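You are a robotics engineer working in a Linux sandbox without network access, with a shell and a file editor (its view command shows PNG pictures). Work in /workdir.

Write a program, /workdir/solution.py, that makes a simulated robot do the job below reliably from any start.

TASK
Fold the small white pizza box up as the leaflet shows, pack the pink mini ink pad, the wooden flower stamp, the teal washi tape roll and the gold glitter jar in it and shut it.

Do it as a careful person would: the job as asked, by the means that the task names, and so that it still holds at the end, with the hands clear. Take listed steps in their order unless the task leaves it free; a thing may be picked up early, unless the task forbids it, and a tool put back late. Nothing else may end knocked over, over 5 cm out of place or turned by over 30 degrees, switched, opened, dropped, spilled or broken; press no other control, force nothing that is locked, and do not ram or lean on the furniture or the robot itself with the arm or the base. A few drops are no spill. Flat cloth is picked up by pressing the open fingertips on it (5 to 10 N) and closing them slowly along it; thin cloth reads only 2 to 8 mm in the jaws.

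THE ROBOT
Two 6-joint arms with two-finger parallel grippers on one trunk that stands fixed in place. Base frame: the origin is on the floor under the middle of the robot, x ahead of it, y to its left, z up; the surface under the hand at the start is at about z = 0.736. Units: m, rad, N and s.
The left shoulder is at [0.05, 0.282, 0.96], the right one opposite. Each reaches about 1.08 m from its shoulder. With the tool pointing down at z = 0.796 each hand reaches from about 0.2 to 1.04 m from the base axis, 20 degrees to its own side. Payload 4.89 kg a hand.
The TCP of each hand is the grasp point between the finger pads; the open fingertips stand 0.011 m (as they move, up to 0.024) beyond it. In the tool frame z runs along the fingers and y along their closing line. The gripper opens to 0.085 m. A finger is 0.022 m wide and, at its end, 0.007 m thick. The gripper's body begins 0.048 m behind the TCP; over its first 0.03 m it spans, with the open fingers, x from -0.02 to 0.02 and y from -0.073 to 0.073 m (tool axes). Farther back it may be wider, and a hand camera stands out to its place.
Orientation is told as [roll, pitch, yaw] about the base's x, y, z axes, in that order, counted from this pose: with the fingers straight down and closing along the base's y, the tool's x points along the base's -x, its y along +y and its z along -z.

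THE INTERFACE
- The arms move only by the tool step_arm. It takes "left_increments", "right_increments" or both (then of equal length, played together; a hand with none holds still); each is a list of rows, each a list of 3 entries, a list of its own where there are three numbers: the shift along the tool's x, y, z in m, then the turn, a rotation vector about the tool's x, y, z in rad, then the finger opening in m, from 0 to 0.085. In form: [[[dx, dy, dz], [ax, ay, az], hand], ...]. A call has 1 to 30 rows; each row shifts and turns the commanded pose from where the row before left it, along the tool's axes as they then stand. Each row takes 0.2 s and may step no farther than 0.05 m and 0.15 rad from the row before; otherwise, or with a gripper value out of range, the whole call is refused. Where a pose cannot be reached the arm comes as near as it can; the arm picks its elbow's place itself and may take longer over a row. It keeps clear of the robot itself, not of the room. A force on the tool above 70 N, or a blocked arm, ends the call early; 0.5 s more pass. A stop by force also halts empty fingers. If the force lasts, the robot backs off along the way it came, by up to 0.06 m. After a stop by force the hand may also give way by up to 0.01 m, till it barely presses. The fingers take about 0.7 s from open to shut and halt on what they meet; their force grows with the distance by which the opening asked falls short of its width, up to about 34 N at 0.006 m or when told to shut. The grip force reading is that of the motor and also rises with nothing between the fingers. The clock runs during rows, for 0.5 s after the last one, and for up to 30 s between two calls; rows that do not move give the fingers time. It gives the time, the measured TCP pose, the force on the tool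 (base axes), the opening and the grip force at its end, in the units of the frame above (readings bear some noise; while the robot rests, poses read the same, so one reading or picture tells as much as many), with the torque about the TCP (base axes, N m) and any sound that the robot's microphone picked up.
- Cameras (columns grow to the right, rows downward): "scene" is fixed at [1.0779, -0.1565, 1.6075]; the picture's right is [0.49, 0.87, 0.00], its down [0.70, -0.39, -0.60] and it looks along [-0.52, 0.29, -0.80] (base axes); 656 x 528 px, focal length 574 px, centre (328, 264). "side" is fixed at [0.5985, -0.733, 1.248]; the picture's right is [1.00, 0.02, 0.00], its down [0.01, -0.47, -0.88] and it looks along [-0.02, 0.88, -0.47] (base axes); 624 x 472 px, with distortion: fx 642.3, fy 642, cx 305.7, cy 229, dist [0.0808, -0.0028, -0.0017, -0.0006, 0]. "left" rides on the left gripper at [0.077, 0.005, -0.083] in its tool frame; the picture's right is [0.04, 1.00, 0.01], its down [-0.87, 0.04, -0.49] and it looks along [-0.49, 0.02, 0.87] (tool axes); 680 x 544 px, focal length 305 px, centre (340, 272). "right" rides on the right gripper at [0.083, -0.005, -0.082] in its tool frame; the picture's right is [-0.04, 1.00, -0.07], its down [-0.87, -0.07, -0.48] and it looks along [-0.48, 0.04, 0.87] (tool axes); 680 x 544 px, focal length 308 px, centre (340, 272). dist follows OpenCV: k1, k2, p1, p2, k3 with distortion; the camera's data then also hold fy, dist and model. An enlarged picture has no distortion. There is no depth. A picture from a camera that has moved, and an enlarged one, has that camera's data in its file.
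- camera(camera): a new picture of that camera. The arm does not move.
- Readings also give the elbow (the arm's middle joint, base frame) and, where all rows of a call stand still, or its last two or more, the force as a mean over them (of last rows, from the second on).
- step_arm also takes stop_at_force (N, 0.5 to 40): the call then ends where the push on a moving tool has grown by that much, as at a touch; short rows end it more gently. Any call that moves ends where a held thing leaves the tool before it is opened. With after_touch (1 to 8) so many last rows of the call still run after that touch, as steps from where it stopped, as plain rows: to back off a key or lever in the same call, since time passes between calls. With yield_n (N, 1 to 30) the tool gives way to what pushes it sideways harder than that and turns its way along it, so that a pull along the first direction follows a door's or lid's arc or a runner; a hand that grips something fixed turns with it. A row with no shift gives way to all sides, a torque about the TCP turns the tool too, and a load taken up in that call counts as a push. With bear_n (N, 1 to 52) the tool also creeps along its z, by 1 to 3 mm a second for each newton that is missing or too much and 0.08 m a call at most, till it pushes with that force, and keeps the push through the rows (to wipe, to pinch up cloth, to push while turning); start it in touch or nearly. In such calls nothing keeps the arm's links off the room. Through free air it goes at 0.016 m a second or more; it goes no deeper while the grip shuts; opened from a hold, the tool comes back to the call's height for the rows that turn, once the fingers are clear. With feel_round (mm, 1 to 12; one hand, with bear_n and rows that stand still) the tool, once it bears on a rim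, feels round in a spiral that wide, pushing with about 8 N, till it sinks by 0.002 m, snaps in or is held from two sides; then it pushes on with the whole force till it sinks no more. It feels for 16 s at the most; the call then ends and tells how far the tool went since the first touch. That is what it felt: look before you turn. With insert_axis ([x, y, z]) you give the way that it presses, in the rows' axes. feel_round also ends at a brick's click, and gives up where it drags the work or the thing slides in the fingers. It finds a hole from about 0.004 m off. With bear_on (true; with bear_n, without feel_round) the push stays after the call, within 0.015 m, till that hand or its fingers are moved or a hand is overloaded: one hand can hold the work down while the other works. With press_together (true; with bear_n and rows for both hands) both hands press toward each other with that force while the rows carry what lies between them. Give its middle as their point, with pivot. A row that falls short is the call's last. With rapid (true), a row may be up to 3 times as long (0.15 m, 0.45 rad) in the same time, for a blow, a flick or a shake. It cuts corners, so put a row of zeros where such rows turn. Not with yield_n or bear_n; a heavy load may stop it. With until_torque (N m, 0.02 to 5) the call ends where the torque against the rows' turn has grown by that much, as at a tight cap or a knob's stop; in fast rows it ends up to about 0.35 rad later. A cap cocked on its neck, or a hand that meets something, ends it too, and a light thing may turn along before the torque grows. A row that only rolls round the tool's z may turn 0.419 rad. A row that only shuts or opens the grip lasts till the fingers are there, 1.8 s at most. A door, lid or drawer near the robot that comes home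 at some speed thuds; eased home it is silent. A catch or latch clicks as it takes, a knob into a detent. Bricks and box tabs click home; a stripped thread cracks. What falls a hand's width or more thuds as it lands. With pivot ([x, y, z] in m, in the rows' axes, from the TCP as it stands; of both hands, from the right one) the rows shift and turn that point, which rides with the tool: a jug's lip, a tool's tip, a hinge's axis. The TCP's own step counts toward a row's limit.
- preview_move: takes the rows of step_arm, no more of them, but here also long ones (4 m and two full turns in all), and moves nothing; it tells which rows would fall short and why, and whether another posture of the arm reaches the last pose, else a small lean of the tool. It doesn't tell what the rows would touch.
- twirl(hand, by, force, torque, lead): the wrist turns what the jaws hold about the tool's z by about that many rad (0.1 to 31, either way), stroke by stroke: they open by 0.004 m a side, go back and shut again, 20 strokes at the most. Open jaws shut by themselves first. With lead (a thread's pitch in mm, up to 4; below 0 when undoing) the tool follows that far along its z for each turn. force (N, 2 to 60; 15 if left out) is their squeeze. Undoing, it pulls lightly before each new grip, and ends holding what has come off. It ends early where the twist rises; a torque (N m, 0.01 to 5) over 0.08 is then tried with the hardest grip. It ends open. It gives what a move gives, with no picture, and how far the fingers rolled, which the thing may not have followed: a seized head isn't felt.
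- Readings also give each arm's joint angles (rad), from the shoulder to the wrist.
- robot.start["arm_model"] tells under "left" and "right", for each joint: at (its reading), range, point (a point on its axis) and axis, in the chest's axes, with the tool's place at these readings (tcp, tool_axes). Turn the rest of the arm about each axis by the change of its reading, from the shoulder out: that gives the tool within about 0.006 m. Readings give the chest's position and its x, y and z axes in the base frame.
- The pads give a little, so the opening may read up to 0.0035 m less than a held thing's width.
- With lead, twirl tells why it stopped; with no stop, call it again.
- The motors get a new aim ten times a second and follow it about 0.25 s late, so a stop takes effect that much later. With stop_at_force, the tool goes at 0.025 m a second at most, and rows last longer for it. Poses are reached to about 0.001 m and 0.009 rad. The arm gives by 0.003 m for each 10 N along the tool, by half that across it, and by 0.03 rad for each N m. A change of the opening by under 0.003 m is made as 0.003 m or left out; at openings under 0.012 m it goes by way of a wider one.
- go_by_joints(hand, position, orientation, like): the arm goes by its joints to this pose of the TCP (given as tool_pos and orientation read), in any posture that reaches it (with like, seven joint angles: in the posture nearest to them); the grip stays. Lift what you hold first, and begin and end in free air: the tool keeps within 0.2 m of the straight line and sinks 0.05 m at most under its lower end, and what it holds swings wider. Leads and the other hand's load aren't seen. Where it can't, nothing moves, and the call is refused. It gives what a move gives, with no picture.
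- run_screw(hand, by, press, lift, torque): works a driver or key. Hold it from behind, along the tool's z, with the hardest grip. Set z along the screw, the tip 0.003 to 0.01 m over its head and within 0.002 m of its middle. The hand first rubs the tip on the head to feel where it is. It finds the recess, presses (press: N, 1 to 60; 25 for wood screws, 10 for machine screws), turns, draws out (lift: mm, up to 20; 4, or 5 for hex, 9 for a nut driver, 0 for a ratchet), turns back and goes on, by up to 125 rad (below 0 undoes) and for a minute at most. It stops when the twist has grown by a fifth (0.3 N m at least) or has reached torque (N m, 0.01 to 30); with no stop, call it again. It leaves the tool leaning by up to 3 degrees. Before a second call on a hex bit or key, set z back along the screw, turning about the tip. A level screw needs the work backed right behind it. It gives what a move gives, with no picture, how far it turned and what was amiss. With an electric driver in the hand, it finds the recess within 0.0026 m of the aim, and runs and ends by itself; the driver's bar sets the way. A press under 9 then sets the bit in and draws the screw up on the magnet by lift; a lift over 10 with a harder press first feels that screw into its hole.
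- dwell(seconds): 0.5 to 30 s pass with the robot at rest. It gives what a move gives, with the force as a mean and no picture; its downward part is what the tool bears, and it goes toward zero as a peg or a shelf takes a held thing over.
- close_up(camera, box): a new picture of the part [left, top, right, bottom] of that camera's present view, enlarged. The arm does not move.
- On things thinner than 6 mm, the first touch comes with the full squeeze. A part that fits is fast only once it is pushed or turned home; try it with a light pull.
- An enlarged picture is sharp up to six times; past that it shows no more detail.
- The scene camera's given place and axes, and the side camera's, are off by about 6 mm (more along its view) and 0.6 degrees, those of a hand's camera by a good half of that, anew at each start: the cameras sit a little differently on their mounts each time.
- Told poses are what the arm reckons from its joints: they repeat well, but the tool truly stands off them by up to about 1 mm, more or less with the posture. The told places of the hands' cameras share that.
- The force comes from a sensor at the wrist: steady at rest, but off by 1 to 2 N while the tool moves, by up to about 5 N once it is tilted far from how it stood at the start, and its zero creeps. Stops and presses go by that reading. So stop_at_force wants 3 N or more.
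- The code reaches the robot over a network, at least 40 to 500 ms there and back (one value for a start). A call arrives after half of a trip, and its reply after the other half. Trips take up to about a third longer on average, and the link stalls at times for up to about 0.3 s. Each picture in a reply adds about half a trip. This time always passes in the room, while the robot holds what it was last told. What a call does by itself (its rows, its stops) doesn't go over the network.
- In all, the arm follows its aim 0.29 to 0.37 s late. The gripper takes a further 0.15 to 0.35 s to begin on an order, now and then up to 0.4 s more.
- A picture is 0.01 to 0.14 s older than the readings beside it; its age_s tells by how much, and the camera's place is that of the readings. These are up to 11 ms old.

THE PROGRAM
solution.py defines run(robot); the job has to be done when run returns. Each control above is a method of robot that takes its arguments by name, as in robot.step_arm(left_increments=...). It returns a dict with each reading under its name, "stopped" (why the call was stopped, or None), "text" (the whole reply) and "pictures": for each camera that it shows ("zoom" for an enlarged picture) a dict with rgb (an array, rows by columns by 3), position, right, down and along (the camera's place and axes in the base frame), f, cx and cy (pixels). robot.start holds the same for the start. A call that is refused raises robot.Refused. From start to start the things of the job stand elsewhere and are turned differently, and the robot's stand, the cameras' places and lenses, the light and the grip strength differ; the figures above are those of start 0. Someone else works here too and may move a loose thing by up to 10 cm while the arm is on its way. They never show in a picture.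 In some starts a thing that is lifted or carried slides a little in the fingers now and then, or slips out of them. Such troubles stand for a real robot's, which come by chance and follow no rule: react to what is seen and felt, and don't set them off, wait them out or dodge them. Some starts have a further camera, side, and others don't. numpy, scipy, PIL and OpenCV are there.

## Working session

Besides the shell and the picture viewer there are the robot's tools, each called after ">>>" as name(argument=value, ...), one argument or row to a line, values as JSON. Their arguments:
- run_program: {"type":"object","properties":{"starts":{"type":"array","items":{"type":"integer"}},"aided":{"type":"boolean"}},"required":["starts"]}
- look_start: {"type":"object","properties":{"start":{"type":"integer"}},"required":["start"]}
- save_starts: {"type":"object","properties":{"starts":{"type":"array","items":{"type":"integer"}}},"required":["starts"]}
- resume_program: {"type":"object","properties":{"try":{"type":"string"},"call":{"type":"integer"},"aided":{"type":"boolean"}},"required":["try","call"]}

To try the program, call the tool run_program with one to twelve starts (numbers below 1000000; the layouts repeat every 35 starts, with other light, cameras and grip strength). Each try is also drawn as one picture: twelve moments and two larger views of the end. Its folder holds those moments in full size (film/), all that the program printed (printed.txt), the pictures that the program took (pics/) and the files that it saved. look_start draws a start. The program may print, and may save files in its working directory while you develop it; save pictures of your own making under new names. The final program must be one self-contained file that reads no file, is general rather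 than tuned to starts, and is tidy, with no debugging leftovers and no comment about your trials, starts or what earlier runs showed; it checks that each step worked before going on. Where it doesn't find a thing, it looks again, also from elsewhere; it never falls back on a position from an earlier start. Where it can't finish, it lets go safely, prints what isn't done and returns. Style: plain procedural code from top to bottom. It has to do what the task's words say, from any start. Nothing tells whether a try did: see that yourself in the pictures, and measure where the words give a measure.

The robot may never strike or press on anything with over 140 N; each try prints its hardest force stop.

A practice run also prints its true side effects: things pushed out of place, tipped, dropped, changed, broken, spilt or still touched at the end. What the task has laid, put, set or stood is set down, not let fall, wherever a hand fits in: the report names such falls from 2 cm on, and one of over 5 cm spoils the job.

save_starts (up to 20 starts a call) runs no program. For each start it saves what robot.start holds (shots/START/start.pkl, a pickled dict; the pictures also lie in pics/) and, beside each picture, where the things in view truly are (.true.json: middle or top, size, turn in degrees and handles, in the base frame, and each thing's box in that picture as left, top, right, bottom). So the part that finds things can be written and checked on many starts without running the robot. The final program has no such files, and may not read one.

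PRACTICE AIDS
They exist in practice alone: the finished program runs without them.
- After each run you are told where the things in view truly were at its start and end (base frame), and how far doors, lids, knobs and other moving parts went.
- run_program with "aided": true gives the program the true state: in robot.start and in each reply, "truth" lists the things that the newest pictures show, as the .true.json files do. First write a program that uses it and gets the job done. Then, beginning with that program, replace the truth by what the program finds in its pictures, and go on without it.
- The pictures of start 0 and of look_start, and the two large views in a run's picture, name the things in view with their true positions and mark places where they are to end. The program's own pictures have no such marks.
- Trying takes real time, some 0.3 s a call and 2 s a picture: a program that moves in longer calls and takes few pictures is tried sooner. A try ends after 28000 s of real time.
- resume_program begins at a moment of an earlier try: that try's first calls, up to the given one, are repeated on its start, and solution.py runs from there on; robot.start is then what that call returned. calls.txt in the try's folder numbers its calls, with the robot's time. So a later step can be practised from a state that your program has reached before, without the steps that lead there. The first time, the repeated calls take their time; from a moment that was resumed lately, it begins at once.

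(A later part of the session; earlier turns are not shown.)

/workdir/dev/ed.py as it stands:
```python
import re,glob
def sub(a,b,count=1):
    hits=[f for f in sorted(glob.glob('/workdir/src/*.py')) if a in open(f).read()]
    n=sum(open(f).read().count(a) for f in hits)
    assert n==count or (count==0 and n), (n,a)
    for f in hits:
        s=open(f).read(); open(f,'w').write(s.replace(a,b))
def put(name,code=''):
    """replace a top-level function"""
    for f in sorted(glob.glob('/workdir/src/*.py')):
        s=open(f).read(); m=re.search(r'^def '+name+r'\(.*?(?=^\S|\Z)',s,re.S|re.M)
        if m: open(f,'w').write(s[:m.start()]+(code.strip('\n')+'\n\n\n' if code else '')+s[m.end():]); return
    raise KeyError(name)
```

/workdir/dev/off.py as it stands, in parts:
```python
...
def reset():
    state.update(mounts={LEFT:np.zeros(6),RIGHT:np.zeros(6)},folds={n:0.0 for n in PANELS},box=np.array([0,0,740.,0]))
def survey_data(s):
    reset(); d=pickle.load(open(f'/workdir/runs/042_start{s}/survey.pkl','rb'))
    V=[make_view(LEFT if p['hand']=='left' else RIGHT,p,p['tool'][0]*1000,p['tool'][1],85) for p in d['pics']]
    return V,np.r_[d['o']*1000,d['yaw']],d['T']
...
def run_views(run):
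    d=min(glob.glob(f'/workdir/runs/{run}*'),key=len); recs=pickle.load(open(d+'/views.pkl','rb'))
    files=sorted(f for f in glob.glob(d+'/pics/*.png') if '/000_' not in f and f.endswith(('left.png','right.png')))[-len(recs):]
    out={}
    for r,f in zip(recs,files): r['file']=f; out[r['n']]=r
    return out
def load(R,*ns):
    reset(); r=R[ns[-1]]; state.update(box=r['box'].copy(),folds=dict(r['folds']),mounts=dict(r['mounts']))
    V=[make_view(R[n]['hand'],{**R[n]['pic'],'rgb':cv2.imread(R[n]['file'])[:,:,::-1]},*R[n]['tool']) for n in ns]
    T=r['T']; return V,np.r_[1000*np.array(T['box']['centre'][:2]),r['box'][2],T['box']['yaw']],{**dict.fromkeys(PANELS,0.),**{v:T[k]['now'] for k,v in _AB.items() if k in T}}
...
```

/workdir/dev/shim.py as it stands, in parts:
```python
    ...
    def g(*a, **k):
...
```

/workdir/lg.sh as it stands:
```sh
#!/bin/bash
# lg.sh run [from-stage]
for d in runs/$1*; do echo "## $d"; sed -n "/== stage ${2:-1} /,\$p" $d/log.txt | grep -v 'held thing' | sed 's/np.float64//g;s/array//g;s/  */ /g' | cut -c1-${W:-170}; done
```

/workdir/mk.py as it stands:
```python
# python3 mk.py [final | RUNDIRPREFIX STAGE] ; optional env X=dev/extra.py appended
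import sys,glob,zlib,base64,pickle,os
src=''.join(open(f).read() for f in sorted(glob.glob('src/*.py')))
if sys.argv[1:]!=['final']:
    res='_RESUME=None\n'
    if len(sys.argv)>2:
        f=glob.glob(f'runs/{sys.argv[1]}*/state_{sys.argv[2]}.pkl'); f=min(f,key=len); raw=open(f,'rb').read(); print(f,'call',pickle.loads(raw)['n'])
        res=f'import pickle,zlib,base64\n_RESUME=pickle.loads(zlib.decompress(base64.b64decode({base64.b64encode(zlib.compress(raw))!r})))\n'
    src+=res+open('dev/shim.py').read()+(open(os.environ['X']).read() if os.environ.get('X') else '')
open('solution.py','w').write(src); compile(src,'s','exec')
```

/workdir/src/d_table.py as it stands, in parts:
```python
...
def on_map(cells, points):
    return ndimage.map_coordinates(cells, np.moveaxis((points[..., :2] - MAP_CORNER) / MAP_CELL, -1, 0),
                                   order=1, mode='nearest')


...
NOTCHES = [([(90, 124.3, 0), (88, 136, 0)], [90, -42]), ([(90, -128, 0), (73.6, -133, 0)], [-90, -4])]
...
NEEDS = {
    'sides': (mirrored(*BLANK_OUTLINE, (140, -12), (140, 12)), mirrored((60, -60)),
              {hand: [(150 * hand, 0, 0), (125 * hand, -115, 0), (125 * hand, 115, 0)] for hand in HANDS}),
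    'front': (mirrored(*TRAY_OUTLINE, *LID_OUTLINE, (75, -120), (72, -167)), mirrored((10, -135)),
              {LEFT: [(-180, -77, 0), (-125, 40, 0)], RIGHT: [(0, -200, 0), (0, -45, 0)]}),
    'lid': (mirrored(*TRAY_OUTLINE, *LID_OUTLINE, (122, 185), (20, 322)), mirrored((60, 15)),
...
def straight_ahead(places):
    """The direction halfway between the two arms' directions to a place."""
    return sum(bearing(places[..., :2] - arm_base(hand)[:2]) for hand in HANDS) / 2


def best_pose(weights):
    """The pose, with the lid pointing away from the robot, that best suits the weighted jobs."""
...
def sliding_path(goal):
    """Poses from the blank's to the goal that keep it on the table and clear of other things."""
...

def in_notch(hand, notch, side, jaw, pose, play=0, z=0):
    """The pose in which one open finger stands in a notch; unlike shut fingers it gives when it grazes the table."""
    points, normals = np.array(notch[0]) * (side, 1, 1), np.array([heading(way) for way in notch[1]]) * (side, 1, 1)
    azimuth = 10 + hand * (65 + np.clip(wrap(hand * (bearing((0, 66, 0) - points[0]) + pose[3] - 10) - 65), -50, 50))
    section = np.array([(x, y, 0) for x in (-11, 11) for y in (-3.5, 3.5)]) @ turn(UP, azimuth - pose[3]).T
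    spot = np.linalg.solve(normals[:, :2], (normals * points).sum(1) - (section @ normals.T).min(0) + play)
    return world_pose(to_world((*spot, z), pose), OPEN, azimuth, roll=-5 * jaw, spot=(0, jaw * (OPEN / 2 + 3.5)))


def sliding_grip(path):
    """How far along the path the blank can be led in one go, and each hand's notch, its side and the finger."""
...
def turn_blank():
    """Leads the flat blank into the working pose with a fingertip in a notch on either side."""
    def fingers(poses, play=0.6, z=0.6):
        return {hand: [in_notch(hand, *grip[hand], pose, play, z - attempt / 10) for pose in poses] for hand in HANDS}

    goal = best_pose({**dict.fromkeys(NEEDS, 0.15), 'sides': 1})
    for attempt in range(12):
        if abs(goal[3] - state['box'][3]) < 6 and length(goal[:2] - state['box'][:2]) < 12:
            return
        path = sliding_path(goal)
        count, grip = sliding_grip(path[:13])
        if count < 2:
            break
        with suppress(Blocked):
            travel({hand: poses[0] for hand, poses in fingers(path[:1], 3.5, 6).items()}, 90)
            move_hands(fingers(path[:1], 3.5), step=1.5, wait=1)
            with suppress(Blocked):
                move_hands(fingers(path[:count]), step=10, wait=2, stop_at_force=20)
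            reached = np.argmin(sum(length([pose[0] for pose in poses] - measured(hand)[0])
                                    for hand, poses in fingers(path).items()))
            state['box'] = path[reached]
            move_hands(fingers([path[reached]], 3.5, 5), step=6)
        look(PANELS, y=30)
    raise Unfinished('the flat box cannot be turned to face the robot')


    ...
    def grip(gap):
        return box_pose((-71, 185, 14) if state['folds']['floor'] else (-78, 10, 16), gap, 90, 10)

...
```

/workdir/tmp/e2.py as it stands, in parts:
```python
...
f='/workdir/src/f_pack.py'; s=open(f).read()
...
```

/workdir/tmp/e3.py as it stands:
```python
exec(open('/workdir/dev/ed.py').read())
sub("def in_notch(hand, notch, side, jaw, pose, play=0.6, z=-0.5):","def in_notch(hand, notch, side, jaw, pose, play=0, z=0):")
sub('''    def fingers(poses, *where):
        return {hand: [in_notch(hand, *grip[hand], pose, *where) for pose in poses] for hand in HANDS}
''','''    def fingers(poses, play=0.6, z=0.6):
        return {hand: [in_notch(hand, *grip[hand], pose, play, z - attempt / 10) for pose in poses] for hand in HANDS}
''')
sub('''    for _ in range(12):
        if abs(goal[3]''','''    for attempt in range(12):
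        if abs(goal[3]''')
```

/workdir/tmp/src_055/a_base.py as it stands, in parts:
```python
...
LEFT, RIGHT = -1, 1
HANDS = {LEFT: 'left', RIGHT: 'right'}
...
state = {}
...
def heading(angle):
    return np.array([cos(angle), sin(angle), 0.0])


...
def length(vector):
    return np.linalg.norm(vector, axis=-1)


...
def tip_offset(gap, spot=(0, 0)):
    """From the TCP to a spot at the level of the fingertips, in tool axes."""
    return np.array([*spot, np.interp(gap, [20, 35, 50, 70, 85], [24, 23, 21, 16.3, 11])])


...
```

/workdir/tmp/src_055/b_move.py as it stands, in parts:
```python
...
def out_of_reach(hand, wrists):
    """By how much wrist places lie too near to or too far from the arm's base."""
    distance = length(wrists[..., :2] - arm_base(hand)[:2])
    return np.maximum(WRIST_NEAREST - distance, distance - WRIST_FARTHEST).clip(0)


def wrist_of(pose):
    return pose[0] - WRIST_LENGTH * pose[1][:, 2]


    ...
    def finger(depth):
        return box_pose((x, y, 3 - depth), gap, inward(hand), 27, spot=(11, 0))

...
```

>>> run_program(
  starts=[80,77,62,79],
  aided=true,
)

```text
start 80: the program ran to its end; ended at 123 s after 52 calls; force stops 0; side effects: none; picture: runs/056_start80/film.png
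truly, at the start (base frame, m): small white pizza box middle [0.47, 0.283, 0.737], turned 10.0 degrees; pink mini ink pad middle [0.453, 0.006, 0.753], turned 72.0 degrees; small white pizza box inside top [0.47, 0.285, 0.738], turned 10.0 degrees; wooden flower stamp middle [0.542, -0.046, 0.755], turned 6.0 degrees; teal washi tape roll middle [0.429, -0.09, 0.753], turned -126.0 degrees; gold glitter jar middle [0.501, -0.105, 0.757], turned -25.0 degrees; small white pizza box right back ear middle [0.548, 0.398, 0.737], turned to 0.0 degrees (shut 90.0, open 0.0); small white pizza box back wall middle [0.453, 0.383, 0.737], turned to -0.0 degrees (shut 90.0, open 0.0); small white pizza box right lid wing middle [0.522, 0.495, 0.737], turned to 0.0 degrees (shut 90.0, open 0.0); small white pizza box lid middle [0.437, 0.477, 0.737], turned to 0.0 degrees (shut 90.0, open 0.0); small white pizza box right side middle [0.565, 0.299, 0.737], turned to 0.0 degrees (shut 90.0, open 0.0); small white pizza box left back ear middle [0.359, 0.366, 0.737], turned to 0.0 degrees (shut 90.0, open 0.0); small goods board middle [0.501, -0.053, 0.739], turned -16.0 degrees; small white pizza box left lid wing middle [0.351, 0.465, 0.737], turned to 0.0 degrees (shut 90.0, open 0.0); small white pizza box lid flap middle [0.421, 0.568, 0.737], turned to 0.0 degrees (shut 90.0, open 0.0); small white pizza box left side middle [0.375, 0.267, 0.737], turned to 0.0 degrees (shut 90.0, open 0.0)
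truly, at the end (base frame, m): small white pizza box middle [0.47, 0.207, 0.737], turned -81.0 degrees; pink mini ink pad middle [0.441, -0.012, 0.753], turned 89.0 degrees; small white pizza box inside top [0.471, 0.207, 0.738], turned -81.0 degrees; wooden flower stamp middle [0.542, -0.046, 0.755], turned 6.0 degrees; teal washi tape roll middle [0.429, -0.09, 0.753], turned -126.0 degrees; gold glitter jar middle [0.501, -0.105, 0.757], turned -25.0 degrees; small white pizza box right side middle [0.485, 0.112, 0.737], turned to 0.0 degrees (shut 90.0, open 0.0); small white pizza box left side middle [0.454, 0.302, 0.737], turned to 0.1 degrees (shut 90.0, open 0.0); small white pizza box left back ear middle [0.554, 0.317, 0.737], turned to 0.0 degrees (shut 90.0, open 0.0); small white pizza box right back ear middle [0.584, 0.128, 0.737], turned to 0.0 degrees (shut 90.0, open 0.0); small white pizza box back wall middle [0.57, 0.223, 0.737], turned to -0.0 degrees (shut 90.0, open 0.0); small white pizza box right front ear middle [0.384, 0.096, 0.737], turned to 0.0 degrees (shut 90.0, open 0.0); small white pizza box left front ear middle [0.353, 0.285, 0.737], turned to 0.0 degrees (shut 90.0, open 0.0); small white pizza box front wall middle [0.37, 0.191, 0.737], turned to -0.0 degrees (shut 90.0, open 0.0); small goods board middle [0.501, -0.053, 0.739], turned -16.0 degrees; small white pizza box left lid wing middle [0.653, 0.324, 0.737], turned to -0.0 degrees (shut 90.0, open 0.0)
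truly, parts that move: small white pizza box right back ear turns from 90 (shut) to 0 (open) degrees: 0 at the start, 0 to 0 on the way, 0 at the end; small white pizza box back wall turns from 90 (shut) to 0 (open) degrees: -0 at the start, -0 to -0 on the way, -0 at the end; small white pizza box right lid wing turns from 90 (shut) to 0 (open) degrees: 0 at the start, 0 to 0 on the way, 0 at the end; small white pizza box lid turns from 90 (shut) to 0 (open) degrees: 0 at the start, 0 to 0 on the way, 0 at the end; small white pizza box right side turns from 90 (shut) to 0 (open) degrees: 0 at the start, 0 to 0 on the way, 0 at the end; small white pizza box left back ear turns from 90 (shut) to 0 (open) degrees: 0 at the start, 0 to 0 on the way, 0 at the end; small white pizza box left lid wing turns from 90 (shut) to 0 (open) degrees: 0 at the start, 0 to 0 on the way, -0 at the end; small white pizza box lid flap turns from 90 (shut) to 0 (open) degrees: 0 at the start, 0 to 0 on the way, 0 at the end

start 77: the program ran to its end; ended at 69 s after 33 calls; force stops 0; side effects: none; picture: runs/056_start77/film.png
truly, at the start (base frame, m): small white pizza box middle [0.496, 0.044, 0.737], turned -46.0 degrees; pink mini ink pad middle [0.439, -0.303, 0.754], turned 27.0 degrees; small white pizza box inside top [0.498, 0.045, 0.738], turned -46.0 degrees; wooden flower stamp middle [0.398, -0.241, 0.757], turned 7.0 degrees; teal washi tape roll middle [0.51, -0.26, 0.754], turned -23.0 degrees; gold glitter jar middle [0.482, -0.173, 0.757], turned -153.0 degrees; flowered tea towel middle [0.567, -0.608, 0.757], its own corners [[0.585, -0.459, 0.736], [0.624, -0.598, 0.738], [0.493, -0.673, 0.737], [0.586, -0.61, 0.799]], 22%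 lying open; small white pizza box back wall middle [0.569, 0.114, 0.737], turned to -0.0 degrees (shut 90.0, open 0.0); small white pizza box right back ear middle [0.635, 0.045, 0.737], turned to 0.0 degrees (shut 90.0, open 0.0); small white pizza box right side middle [0.563, -0.026, 0.737], turned to 0.0 degrees (shut 90.0, open 0.0); small white pizza box left back ear middle [0.502, 0.182, 0.737], turned to 0.0 degrees (shut 90.0, open 0.0); small white pizza box left side middle [0.43, 0.113, 0.737], turned to 0.0 degrees (shut 90.0, open 0.0); small white pizza box lid middle [0.638, 0.181, 0.737], turned to 0.0 degrees (shut 90.0, open 0.0); small white pizza box right lid wing middle [0.7, 0.12, 0.737], turned to 0.0 degrees (shut 90.0, open 0.0); small white pizza box left lid wing middle [0.58, 0.245, 0.737], turned to 0.0 degrees (shut 90.0, open 0.0); small white pizza box front wall middle [0.424, -0.027, 0.737], turned to -0.0 degrees (shut 90.0, open 0.0)
truly, at the end (base frame, m): small white pizza box middle [0.493, 0.051, 0.737], turned -87.0 degrees; pink mini ink pad middle [0.438, -0.303, 0.754], turned 27.0 degrees; small white pizza box inside top [0.494, 0.051, 0.738], turned -87.0 degrees; wooden flower stamp middle [0.397, -0.241, 0.757], turned 8.0 degrees; teal washi tape roll middle [0.509, -0.26, 0.754], turned -23.0 degrees; gold glitter jar middle [0.473, -0.18, 0.757], turned -140.0 degrees; small white pizza box right side middle [0.498, -0.045, 0.737], turned to 0.0 degrees (shut 90.0, open 0.0); small white pizza box left side middle [0.487, 0.147, 0.737], turned to 0.0 degrees (shut 90.0, open 0.0); small white pizza box left back ear middle [0.588, 0.152, 0.737], turned to 0.0 degrees (shut 90.0, open 0.0); small white pizza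 box right back ear middle [0.599, -0.039, 0.737], turned to 0.0 degrees (shut 90.0, open 0.0); small white pizza box back wall middle [0.594, 0.057, 0.737], turned to 0.0 degrees (shut 90.0, open 0.0); small white pizza box right front ear middle [0.396, -0.051, 0.737], turned to 0.0 degrees (shut 90.0, open 0.0); small white pizza box left front ear middle [0.385, 0.141, 0.737], turned to 0.0 degrees (shut 90.0, open 0.0); small white pizza box left lid wing middle [0.687, 0.149, 0.737], turned to 0.0 degrees (shut 90.0, open 0.0); small white pizza box front wall middle [0.392, 0.045, 0.737], turned to -0.0 degrees (shut 90.0, open 0.0); small white pizza box right lid wing middle [0.697, -0.024, 0.737], turned to 0.0 degrees (shut 90.0, open 0.0)
truly, parts that move: small white pizza box back wall turns from 90 (shut) to 0 (open) degrees: -0 at the start, -0 to -0 on the way, 0 at the end; small white pizza box right back ear turns from 90 (shut) to 0 (open) degrees: 0 at the start, 0 to 0 on the way, 0 at the end; small white pizza box right side turns from 90 (shut) to 0 (open) degrees: 0 at the start, 0 to 0 on the way, 0 at the end; small white pizza box left back ear turns from 90 (shut) to 0 (open) degrees: 0 at the start, 0 to 0 on the way, 0 at the end; small white pizza box left side turns from 90 (shut) to 0 (open) degrees: 0 at the start, 0 to 0 on the way, 0 at the end; small white pizza box lid turns from 90 (shut) to 0 (open) degrees: 0 at the start, 0 to 0 on the way, 0 at the end; small white pizza box right lid wing turns from 90 (shut) to 0 (open) degrees: 0 at the start, 0 to 0 on the way, 0 at the end; small white pizza box left lid wing turns from 90 (shut) to 0 (open) degrees: 0 at the start, 0 to 0 on the way, 0 at the end

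start 62: the program ran to its end; ended at 194 s after 88 calls; force stops 0; side effects: none; picture: runs/056_start62/film.png
truly, at the start (base frame, m): small white pizza box middle [0.823, 0.204, 0.748], turned -5.0 degrees; pink mini ink pad middle [0.746, -0.119, 0.765], turned 162.0 degrees; small white pizza box inside top [0.823, 0.205, 0.75], turned -5.0 degrees; wooden flower stamp middle [0.651, -0.193, 0.767], turned 176.0 degrees; teal washi tape roll middle [0.648, -0.067, 0.765], turned 26.0 degrees; gold glitter jar middle [0.629, -0.123, 0.769], turned 140.0 degrees; small white pizza box left back ear middle [0.737, 0.312, 0.748], turned to 0.0 degrees (shut 90.0, open 0.0); small white pizza box left side middle [0.727, 0.212, 0.748], turned to 0.0 degrees (shut 90.0, open 0.0); small white pizza box left lid wing middle [0.755, 0.41, 0.748], turned to 0.0 degrees (shut 90.0, open 0.0); small goods board middle [0.671, -0.127, 0.751], turned -136.0 degrees; small white pizza box left front ear middle [0.718, 0.11, 0.748], turned to -0.0 degrees (shut 90.0, open 0.0); small white pizza box back wall middle [0.832, 0.304, 0.748], turned to -0.0 degrees (shut 90.0, open 0.0); small white pizza box lid middle [0.841, 0.4, 0.748], turned to 0.0 degrees (shut 90.0, open 0.0); flowered tea towel middle [0.777, -0.473, 0.768], its own corners [[0.788, -0.324, 0.748], [0.833, -0.461, 0.749], [0.706, -0.542, 0.748], [0.796, -0.475, 0.81]], 22% lying open
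truly, at the end (base frame, m): small white pizza box middle [0.62, 0.143, 0.748], turned -76.0 degrees; pink mini ink pad middle [0.746, -0.119, 0.765], turned 162.0 degrees; small white pizza box inside top [0.621, 0.143, 0.75], turned -76.0 degrees; wooden flower stamp middle [0.651, -0.193, 0.767], turned 176.0 degrees; teal washi tape roll middle [0.651, -0.069, 0.765], turned 26.0 degrees; gold glitter jar middle [0.629, -0.122, 0.769], turned 140.0 degrees; small white pizza box right side middle [0.643, 0.05, 0.748], turned to 0.0 degrees (shut 90.0, open 0.0); small white pizza box left side middle [0.596, 0.236, 0.748], turned to 0.0 degrees (shut 90.0, open 0.0); small white pizza box left back ear middle [0.694, 0.26, 0.748], turned to 0.0 degrees (shut 90.0, open 0.0); small white pizza box right back ear middle [0.74, 0.074, 0.748], turned to 0.0 degrees (shut 90.0, open 0.0); small white pizza box back wall middle [0.718, 0.167, 0.748], turned to 0.0 degrees (shut 90.0, open 0.0); small white pizza box right front ear middle [0.543, 0.025, 0.748], turned to 0.0 degrees (shut 90.0, open 0.0); small white pizza box left front ear middle [0.497, 0.211, 0.748], turned to 0.0 degrees (shut 90.0, open 0.0); small white pizza box front wall middle [0.521, 0.119, 0.748], turned to -0.0 degrees (shut 90.0, open 0.0); small white pizza box left lid wing middle [0.793, 0.275, 0.748], turned to 0.0 degrees (shut 90.0, open 0.0); small white pizza box wall top middle [0.499, 0.113, 0.748], turned to -0.0 degrees (shut 90.0, open 0.0)
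truly, parts that move: small white pizza box left back ear turns from 90 (shut) to 0 (open) degrees: 0 at the start, 0 to 0 on the way, 0 at the end; small white pizza box left side turns from 90 (shut) to 0 (open) degrees: 0 at the start, 0 to 0 on the way, 0 at the end; small white pizza box left lid wing turns from 90 (shut) to 0 (open) degrees: 0 at the start, 0 to 0 on the way, 0 at the end; small white pizza box left front ear turns from 90 (shut) to 0 (open) degrees: -0 at the start, -0 to -0 on the way, 0 at the end; small white pizza box back wall turns from 90 (shut) to 0 (open) degrees: -0 at the start, -0 to -0 on the way, 0 at the end; small white pizza box lid turns from 90 (shut) to 0 (open) degrees: 0 at the start, 0 to 0 on the way, 0 at the end; small white pizza box front wall turns from 90 (shut) to 0 (open) degrees: -0 at the start, -0 to -0 on the way, -0 at the end; small white pizza box wall top turns from 90 (shut) to 0 (open) degrees: 0 at the start, 0 to 0 on the way, -0 at the end

start 79: the program ran to its end; ended at 96 s after 43 calls; force stops 0; side effects: none; picture: runs/056_start79/film.png
truly, at the start (base frame, m): small white pizza box middle [0.734, 0.166, 0.75], turned -11.0 degrees; pink mini ink pad middle [0.797, -0.05, 0.769], turned -68.0 degrees; small white pizza box inside top [0.735, 0.167, 0.752], turned -11.0 degrees; wooden flower stamp middle [0.818, -0.159, 0.769], turned 25.0 degrees; teal washi tape roll middle [0.714, -0.077, 0.768], turned 16.0 degrees; gold glitter jar middle [0.735, -0.171, 0.771], turned -123.0 degrees; small white pizza box left lid wing middle [0.688, 0.378, 0.75], turned to 0.0 degrees (shut 90.0, open 0.0); small white pizza box left back ear middle [0.66, 0.283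, 0.75], turned to 0.0 degrees (shut 90.0, open 0.0); small white pizza box lid middle [0.772, 0.359, 0.75], turned to 0.0 degrees (shut 90.0, open 0.0); small white pizza box back wall middle [0.754, 0.265, 0.75], turned to -0.0 degrees (shut 90.0, open 0.0); small white pizza box left side middle [0.64, 0.184, 0.75], turned to 0.0 degrees (shut 90.0, open 0.0); small white pizza box lid flap middle [0.79, 0.449, 0.75], turned to 0.0 degrees (shut 90.0, open 0.0); small white pizza box right lid wing middle [0.858, 0.345, 0.75], turned to 0.0 degrees (shut 90.0, open 0.0); small white pizza box right back ear middle [0.848, 0.246, 0.75], turned to 0.0 degrees (shut 90.0, open 0.0); small white pizza box right side middle [0.829, 0.147, 0.75], turned to 0.0 degrees (shut 90.0, open 0.0); small white pizza box left front ear middle [0.62, 0.084, 0.75], turned to -0.0 degrees (shut 90.0, open 0.0)
truly, at the end (base frame, m): small white pizza box middle [0.611, 0.189, 0.75], turned -80.0 degrees; pink mini ink pad middle [0.796, -0.051, 0.769], turned -67.0 degrees; small white pizza box inside top [0.613, 0.19, 0.752], turned -80.0 degrees; wooden flower stamp middle [0.818, -0.16, 0.769], turned 25.0 degrees; teal washi tape roll middle [0.713, -0.078, 0.768], turned 16.0 degrees; gold glitter jar middle [0.735, -0.172, 0.771], turned -122.0 degrees; small white pizza box right side middle [0.628, 0.095, 0.75], turned to 0.0 degrees (shut 90.0, open 0.0); small white pizza box left side middle [0.595, 0.284, 0.75], turned to 0.0 degrees (shut 90.0, open 0.0); small white pizza box left back ear middle [0.694, 0.301, 0.75], turned to -0.0 degrees (shut 90.0, open 0.0); small white pizza box right back ear middle [0.727, 0.112, 0.75], turned to 0.0 degrees (shut 90.0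, open 0.0); small white pizza box back wall middle [0.711, 0.207, 0.75], turned to -0.0 degrees (shut 90.0, open 0.0); small white pizza box right front ear middle [0.527, 0.077, 0.75], turned to 0.1 degrees (shut 90.0, open 0.0); small white pizza box left front ear middle [0.494, 0.266, 0.75], turned to 0.0 degrees (shut 90.0, open 0.0); small white pizza box front wall middle [0.511, 0.172, 0.75], turned to -0.2 degrees (shut 90.0, open 0.0); small white pizza box left lid wing middle [0.793, 0.309, 0.75], turned to 0.0 degrees (shut 90.0, open 0.0); small white pizza box wall top middle [0.489, 0.168, 0.75], turned to 0.0 degrees (shut 90.0, open 0.0)
truly, parts that move: small white pizza box left lid wing turns from 90 (shut) to 0 (open) degrees: 0 at the start, 0 to 0 on the way, 0 at the end; small white pizza box left back ear turns from 90 (shut) to 0 (open) degrees: 0 at the start, 0 to 0 on the way, -0 at the end; small white pizza box lid turns from 90 (shut) to 0 (open) degrees: 0 at the start, 0 to 0 on the way, 0 at the end; small white pizza box back wall turns from 90 (shut) to 0 (open) degrees: -0 at the start, -0 to -0 on the way, -0 at the end; small white pizza box left side turns from 90 (shut) to 0 (open) degrees: 0 at the start, 0 to 0 on the way, 0 at the end; small white pizza box lid flap turns from 90 (shut) to 0 (open) degrees: 0 at the start, 0 to 0 on the way, 0 at the end; small white pizza box right lid wing turns from 90 (shut) to 0 (open) degrees: 0 at the start, 0 to 0 on the way, 0 at the end; small white pizza box right back ear turns from 90 (shut) to 0 (open) degrees: 0 at the start, 0 to 0 on the way, 0 at the end
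```

```bash
cd /workdir && for s in 80 77 62 79; do ./lg.sh 056_start$s 2 | cut -c1-120; done; ./lg.sh 054_start62 2 | head -6 | cut -c1-120; awk '$1<90' runs/056_start62/trace.txt | grep -E "^[0-9]+ l\[[^]]* [2-7]\.[0-9 ]\] F" | sed -E 's/ +/ /g' | cut -c1-140
```

```text
## runs/056_start80
[23 47s] == stage 2 turn_blank () [470.8 283. 735.1 9.7]
[23 47s] best_pose [470.8 203. 735.1 -82. ]
[32 76s] look d [-5.6 19.9 8. ] q0.93 | true [-0.7 -1. 1.9] y-37 t0
[42 101s] look d [2. 1.9 0.8] q0.94 | true [ 0.2 -0.9 1.9] y-72 t0
[52 122s] look d [-0.6 4.1 1.1] q0.92 | true [ 0.1 -0.2 1.9] y-81 t0
## runs/056_start77
[24 44s] == stage 2 turn_blank () [496.6 43.3 734.8 -45.9]
[24 44s] best_pose [496.6 43.3 734.8 -90. ]
[33 69s] look d [-3.7 7.4 3.3] q0.91 | true [-0.3 0.1 2.2] y-87 t0
## runs/056_start62
[24 45s] == stage 2 turn_blank () [822.3 202. 746.5 -5.2]
[24 45s] best_pose [614.3 138. 746.5 -78. ]
[33 67s] look d [ 4.3 -2.3 -0. ] q0.84 | true [0.3 1.7 1.5] y-14 t0
[44 98s] look d [10.3 0.2 4.7] q0.82 | true [-0.6 1.5 1.5] y-64 t0
[46 106s] >> ["stopped in row 9 (right hand): the force on the tool changed by as much as was asked; the commanded pos
[51 113s] look d [-0.1 -0.1 0. ] q0.83 | true [-0.7 1.7 1.5] y-64 t0
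[53 121s] >> ["stopped in row 9 (right hand): the force on the tool changed by as much as was asked; the commanded pos
[58 128s] look d [ 0.2 0.1 -0. ] q0.82 | true [-0.7 1.4 1.5] y-64 t0
[60 136s] >> ["stopped in row 9 (right hand): the force on the tool changed by as much as was asked; the commanded pos
[65 142s] look d [-0.2 0. 0. ] q0.82 | true [-0.6 1.5 1.5] y-64 t0
[67 151s] >> ["stopped in row 9 (right hand): the force on the tool changed by as much as was asked; the commanded pos
[72 157s] look d [ 0.1 0.1 -0. ] q0.82 | true [-0.6 1.4 1.5] y-64 t0
[74 166s] >> ["stopped in row 9 (right hand): the force on the tool changed by as much as was asked; the commanded pos
[79 172s] look d [-0.1 -0.1 0. ] q0.81 | true [-0.6 1.5 1.5] y-64 t0
[88 193s] look d [4. 3.7 1.9] q0.82 | true [-0.8 1.9 1.5] y-76 t0
## runs/056_start79
[24 44s] == stage 2 turn_blank () [734.3 166. 748.4 -11. ]
[24 44s] best_pose [606.3 182. 748.4 -82. ]
[34 74s] look d [3.2 8.8 2.4] q0.94 | true [0.4 0.6 1.6] y-62 t0
[43 96s] look d [4.5 7.8 2.1] q0.94 | true [0.8 0.1 1.6] y-80 t0
## runs/054_start62
[24 45s] == stage 2 turn_blank () [822.4 202.1 746.5 -5.2]
[24 45s] best_pose [614.4 138.1 746.5 -78. ]
[33 68s] look d [ 4.8 -2.4 0.3] q0.84 | true [-0.2 1.6 1.5] y-14 t0
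[44 99s] look d [1.9 2.5 1.4] q0.83 | true [-0.6 0.9 1.5] y-67 t0
[54 121s] look d [ 1.3 -0. 1. ] q0.84 | true [-0.7 1.4 1.5] y-77 t0
27 l[ 62.5 146.7 4.9] F[ 0.3 -0.1 0.3] g85.1 r[ -43.4 -162.2 4.9] F[ 0.1 0.2 -0.1] g85.1 true [0.5 2. 1.5] y-5 t0
28 l[ 51.4 115.8 4.3] F[ 0.4 0.2 -0.1] g85.1 r[ -92. -160.3 4.6] F[ 0.4 -0.3 -0.3] g85.1 true [-21.5 -10. 1.5] y-14 t0
36 l[-125.7 98.7 4.6] F[ 0.2 -0.4 0.3] g85.1 r[ 42.9 -161.8 4.1] F[ 0.7 -0.1 0.3] g85.1 true [0.3 1.7 1.5] y-14 t0
37 l[-139.5 88.2 5.7] F[-0.3 1.8 4. ] g86.1 r[-200.6 -206.7 6.2] F[2.3 0.7 5.2] g85.1 true [-113.2 -59.3 1.5] y-55 t0
38 l[-136.3 70.6 5.4] F[0.4 0.6 2.7] g86.1 r[-251.1 -208.7 6.4] F[2.3 1.8 4.5] g85.1 true [-134.2 -78.1 1.5] y-64 t0
82 l[-127. 98.1 4.4] F[0.1 0.6 0.2] g85.1 r[ 126.2 -123.4 4.2] F[-0.1 0.2 0.6] g85.1 true [-0.6 1.5 1.5] y-64 t0
83 l[-97.8 83.8 6. ] F[-1.5 1.6 2.5] g85.8 r[ 85.5 -181.5 5. ] F[ 0.3 0.1 -0.2] g85.1 true [ -8.2 -28.1 1.5] y-76 t0
```

```bash
cd /workdir && ls -d runs/042_* | tr '\n' ' ' | sed 's/runs\/042_start//g'; cat > tmp/v5.py <<'E'
exec(open('/workdir/dev/off.py').read())
st=pickle.load(open('/workdir/runs/056_start62/state_2.pkl','rb'))['state']; R=run_views('056_start62')
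reset(); state.update(st); state['room']=state['room'].astype(float); state['box']=R[58]['box']
path=sliding_path(np.array([614.3,138,746.5,-78])); n,g=sliding_grip(path[:13])
tcp,axes,_=in_notch(RIGHT,*g[RIGHT],path[0],3.5,6); f=tcp+axes@tip_offset(85,(0,-46*g[RIGHT][2])); print(f,on_map(state['room'],f[None]),R[58]['T']['teal washi tape roll']['centre'])
E
python3 tmp/v5.py; ls runs/*/state_2.pkl | sed -E 's/.*runs\/([0-9]+)_start([0-9]+).*/\1 \2/' | awk '$1>=43{printf "%s:%s(%d) ",$1,$2,$2%35}'
```

```text
13 22 27 3 31 8 [626.77 -48.98 760.54] [-11.29] [0.648, -0.068, 0.765]
043:0(0) 043:22(22) 043:27(27) 043:3(3) 045:22(22) 045:3(3) 045:31(31) 046:13(13) 046:22(22) 046:3(3) 046:31(31) 050:13(13) 050:36(1) 050:43(8) 050:50(15) 051:36(1) 051:38(3) 051:40(5) 051:43(8) 051:48(13) 051:53(18) 051:62(27) 051:66(31) 052:48(13) 052:62(27) 052:72(2) 052:74(4) 052:76(6) 052:77(7) 052:79(9) 052:80(10) 054:62(27) 054:76(6) 054:77(7) 054:80(10) 056:62(27) 056:77(7) 056:79(9) 056:80(10) 
```

```bash
cd /workdir && cat > tmp/e4.py <<'E'
exec(open('/workdir/dev/ed.py').read())
sub("def fingers(poses, play=0.6, z=0.6):","def fingers(poses, play=0.6, z=0):")
sub("def in_notch(hand, notch, side, jaw, pose, play=0, z=0):","def in_notch(hand, notch, side, jaw, pose, play=0.6, z=0):")
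sub('''    def fingers(poses, play=0.6, z=0):
        return {hand: [in_notch(hand, *grip[hand], pose, play, z - attempt / 10) for pose in poses] for hand in HANDS}
''','''    def fingers(poses, *where):
        return {hand: [in_notch(hand, *grip[hand], pose, *where) for pose in poses] for hand in HANDS}
''')
sub('''    for attempt in range(12):
        if abs(goal[3]''','''    for _ in range(12):
        if abs(goal[3]''')
put('sliding_grip','''
def sliding_strain(grip, path):
    """At each pose, by how much the hands are too near each other, out of reach, or over other things."""
    wrists, lack = {}, 0
    for hand, (notch, side, jaw) in grip.items():
        poses = [in_notch(hand, notch, side, jaw, pose) for pose in path]
        wrists[hand] = np.array([wrist_of(pose) for pose in poses])
        idle_finger = np.array([tcp - 50 * jaw * axes[:, 1] for tcp, axes, _ in poses])
        lack += out_of_reach(hand, wrists[hand]) + (20 - on_map(state['room'], idle_finger)).clip(0)
    apart = (wrists[LEFT] - wrists[RIGHT]) @ heading(straight_ahead(path[0]) + 90)
    return np.maximum(200 - apart, 2 * lack) - apart / 100


def sliding_grip(path):
    """How far along the path the blank can be led in one go, and each hand's notch, its side and the finger."""
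    grips = [{LEFT: (NOTCHES[left], side, jaws[0]), RIGHT: (NOTCHES[right], -side, jaws[1])}
             for (left, right), side, *jaws in product(((0, 0), (0, 1), (1, 0)), HANDS, HANDS, HANDS)]
    strains = np.maximum.accumulate([sliding_strain(grip, path) for grip in grips], axis=1)
    for allowed in (10, 30, 45):
        count = (strains.min(0) < allowed).sum()
        if count > 2:
            break
    return count, grips[strains[:, count - 1].argmin()]
''')
E
python3 tmp/e4.py; cat > tmp/v6.py <<'E'
exec(open('/workdir/dev/off.py').read())
seen=set()
for f in sorted(glob.glob('/workdir/runs/0[4-9]*/state_2.pkl'),reverse=True):
    s=int(re.search(r'start(\d+)',f).group(1))
    if s in seen or f<'/workdir/runs/045': continue
    seen.add(s); reset(); state.update(pickle.load(open(f,'rb'))['state']); state['room']=state['room'].astype(float)
    goal=best_pose({**dict.fromkeys(NEEDS, 0.15), 'sides': 1}); o=[]; b=state['box']
    for _ in range(12):
        if abs(goal[3] - state['box'][3]) < 6 and length(goal[:2] - state['box'][:2]) < 12: break
        path=sliding_path(goal); n,g=sliding_grip(path[:13]); o.append(f"{n}:{sliding_strain(g,path[:max(n,1)]).max():.0f}")
        if n<2: o.append('FAIL'); break
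        state['box']=path[n-1]
    print(s,b.round()[[0,1,3]],*o)
E
python3 tmp/v6.py
```

```text
80 [471. 283.  10.] 13:-3 6:-2 6:-2
79 [734. 166. -11.] 4:-1 12:4 4:-2
77 [497.  43. -46.] 9:6 4:-2
62 [822. 202.  -5.] 3:1 13:-2 4:-2
76 [672. 205. -92.] 8:-2
74 [541. 205. -57.] 7:0
72 [707. 189. -33.] 12:6
48 [ 782.  181. -140.] 13:-2 5:2
66 [803. 173. -16.] 13:10 4:-2 4:28
53 [552. 279. -88.] 4:-3
43 [429. 288. -88.] 7:4
40 [580.  83.  16.] 13:-2 10:1 4:-2
38 [398. 110. -98.] 3:6 4:-2
36 [420.  79. -52.] 7:-1 4:1
50 [668. 178.  35.] 13:1 13:-2 4:-2
13 [ 782.  181. -140.] 13:-2 4:1
31 [804. 173. -16.] 13:-1 4:-2 4:28
3 [398. 111. -98.] 3:6 4:6
22 [646. 168.  57.] 13:-3 13:8 8:8
```

```bash
cd /workdir && python3 mk.py && cp -r src tmp/src_057
```

```text
(no output)
```

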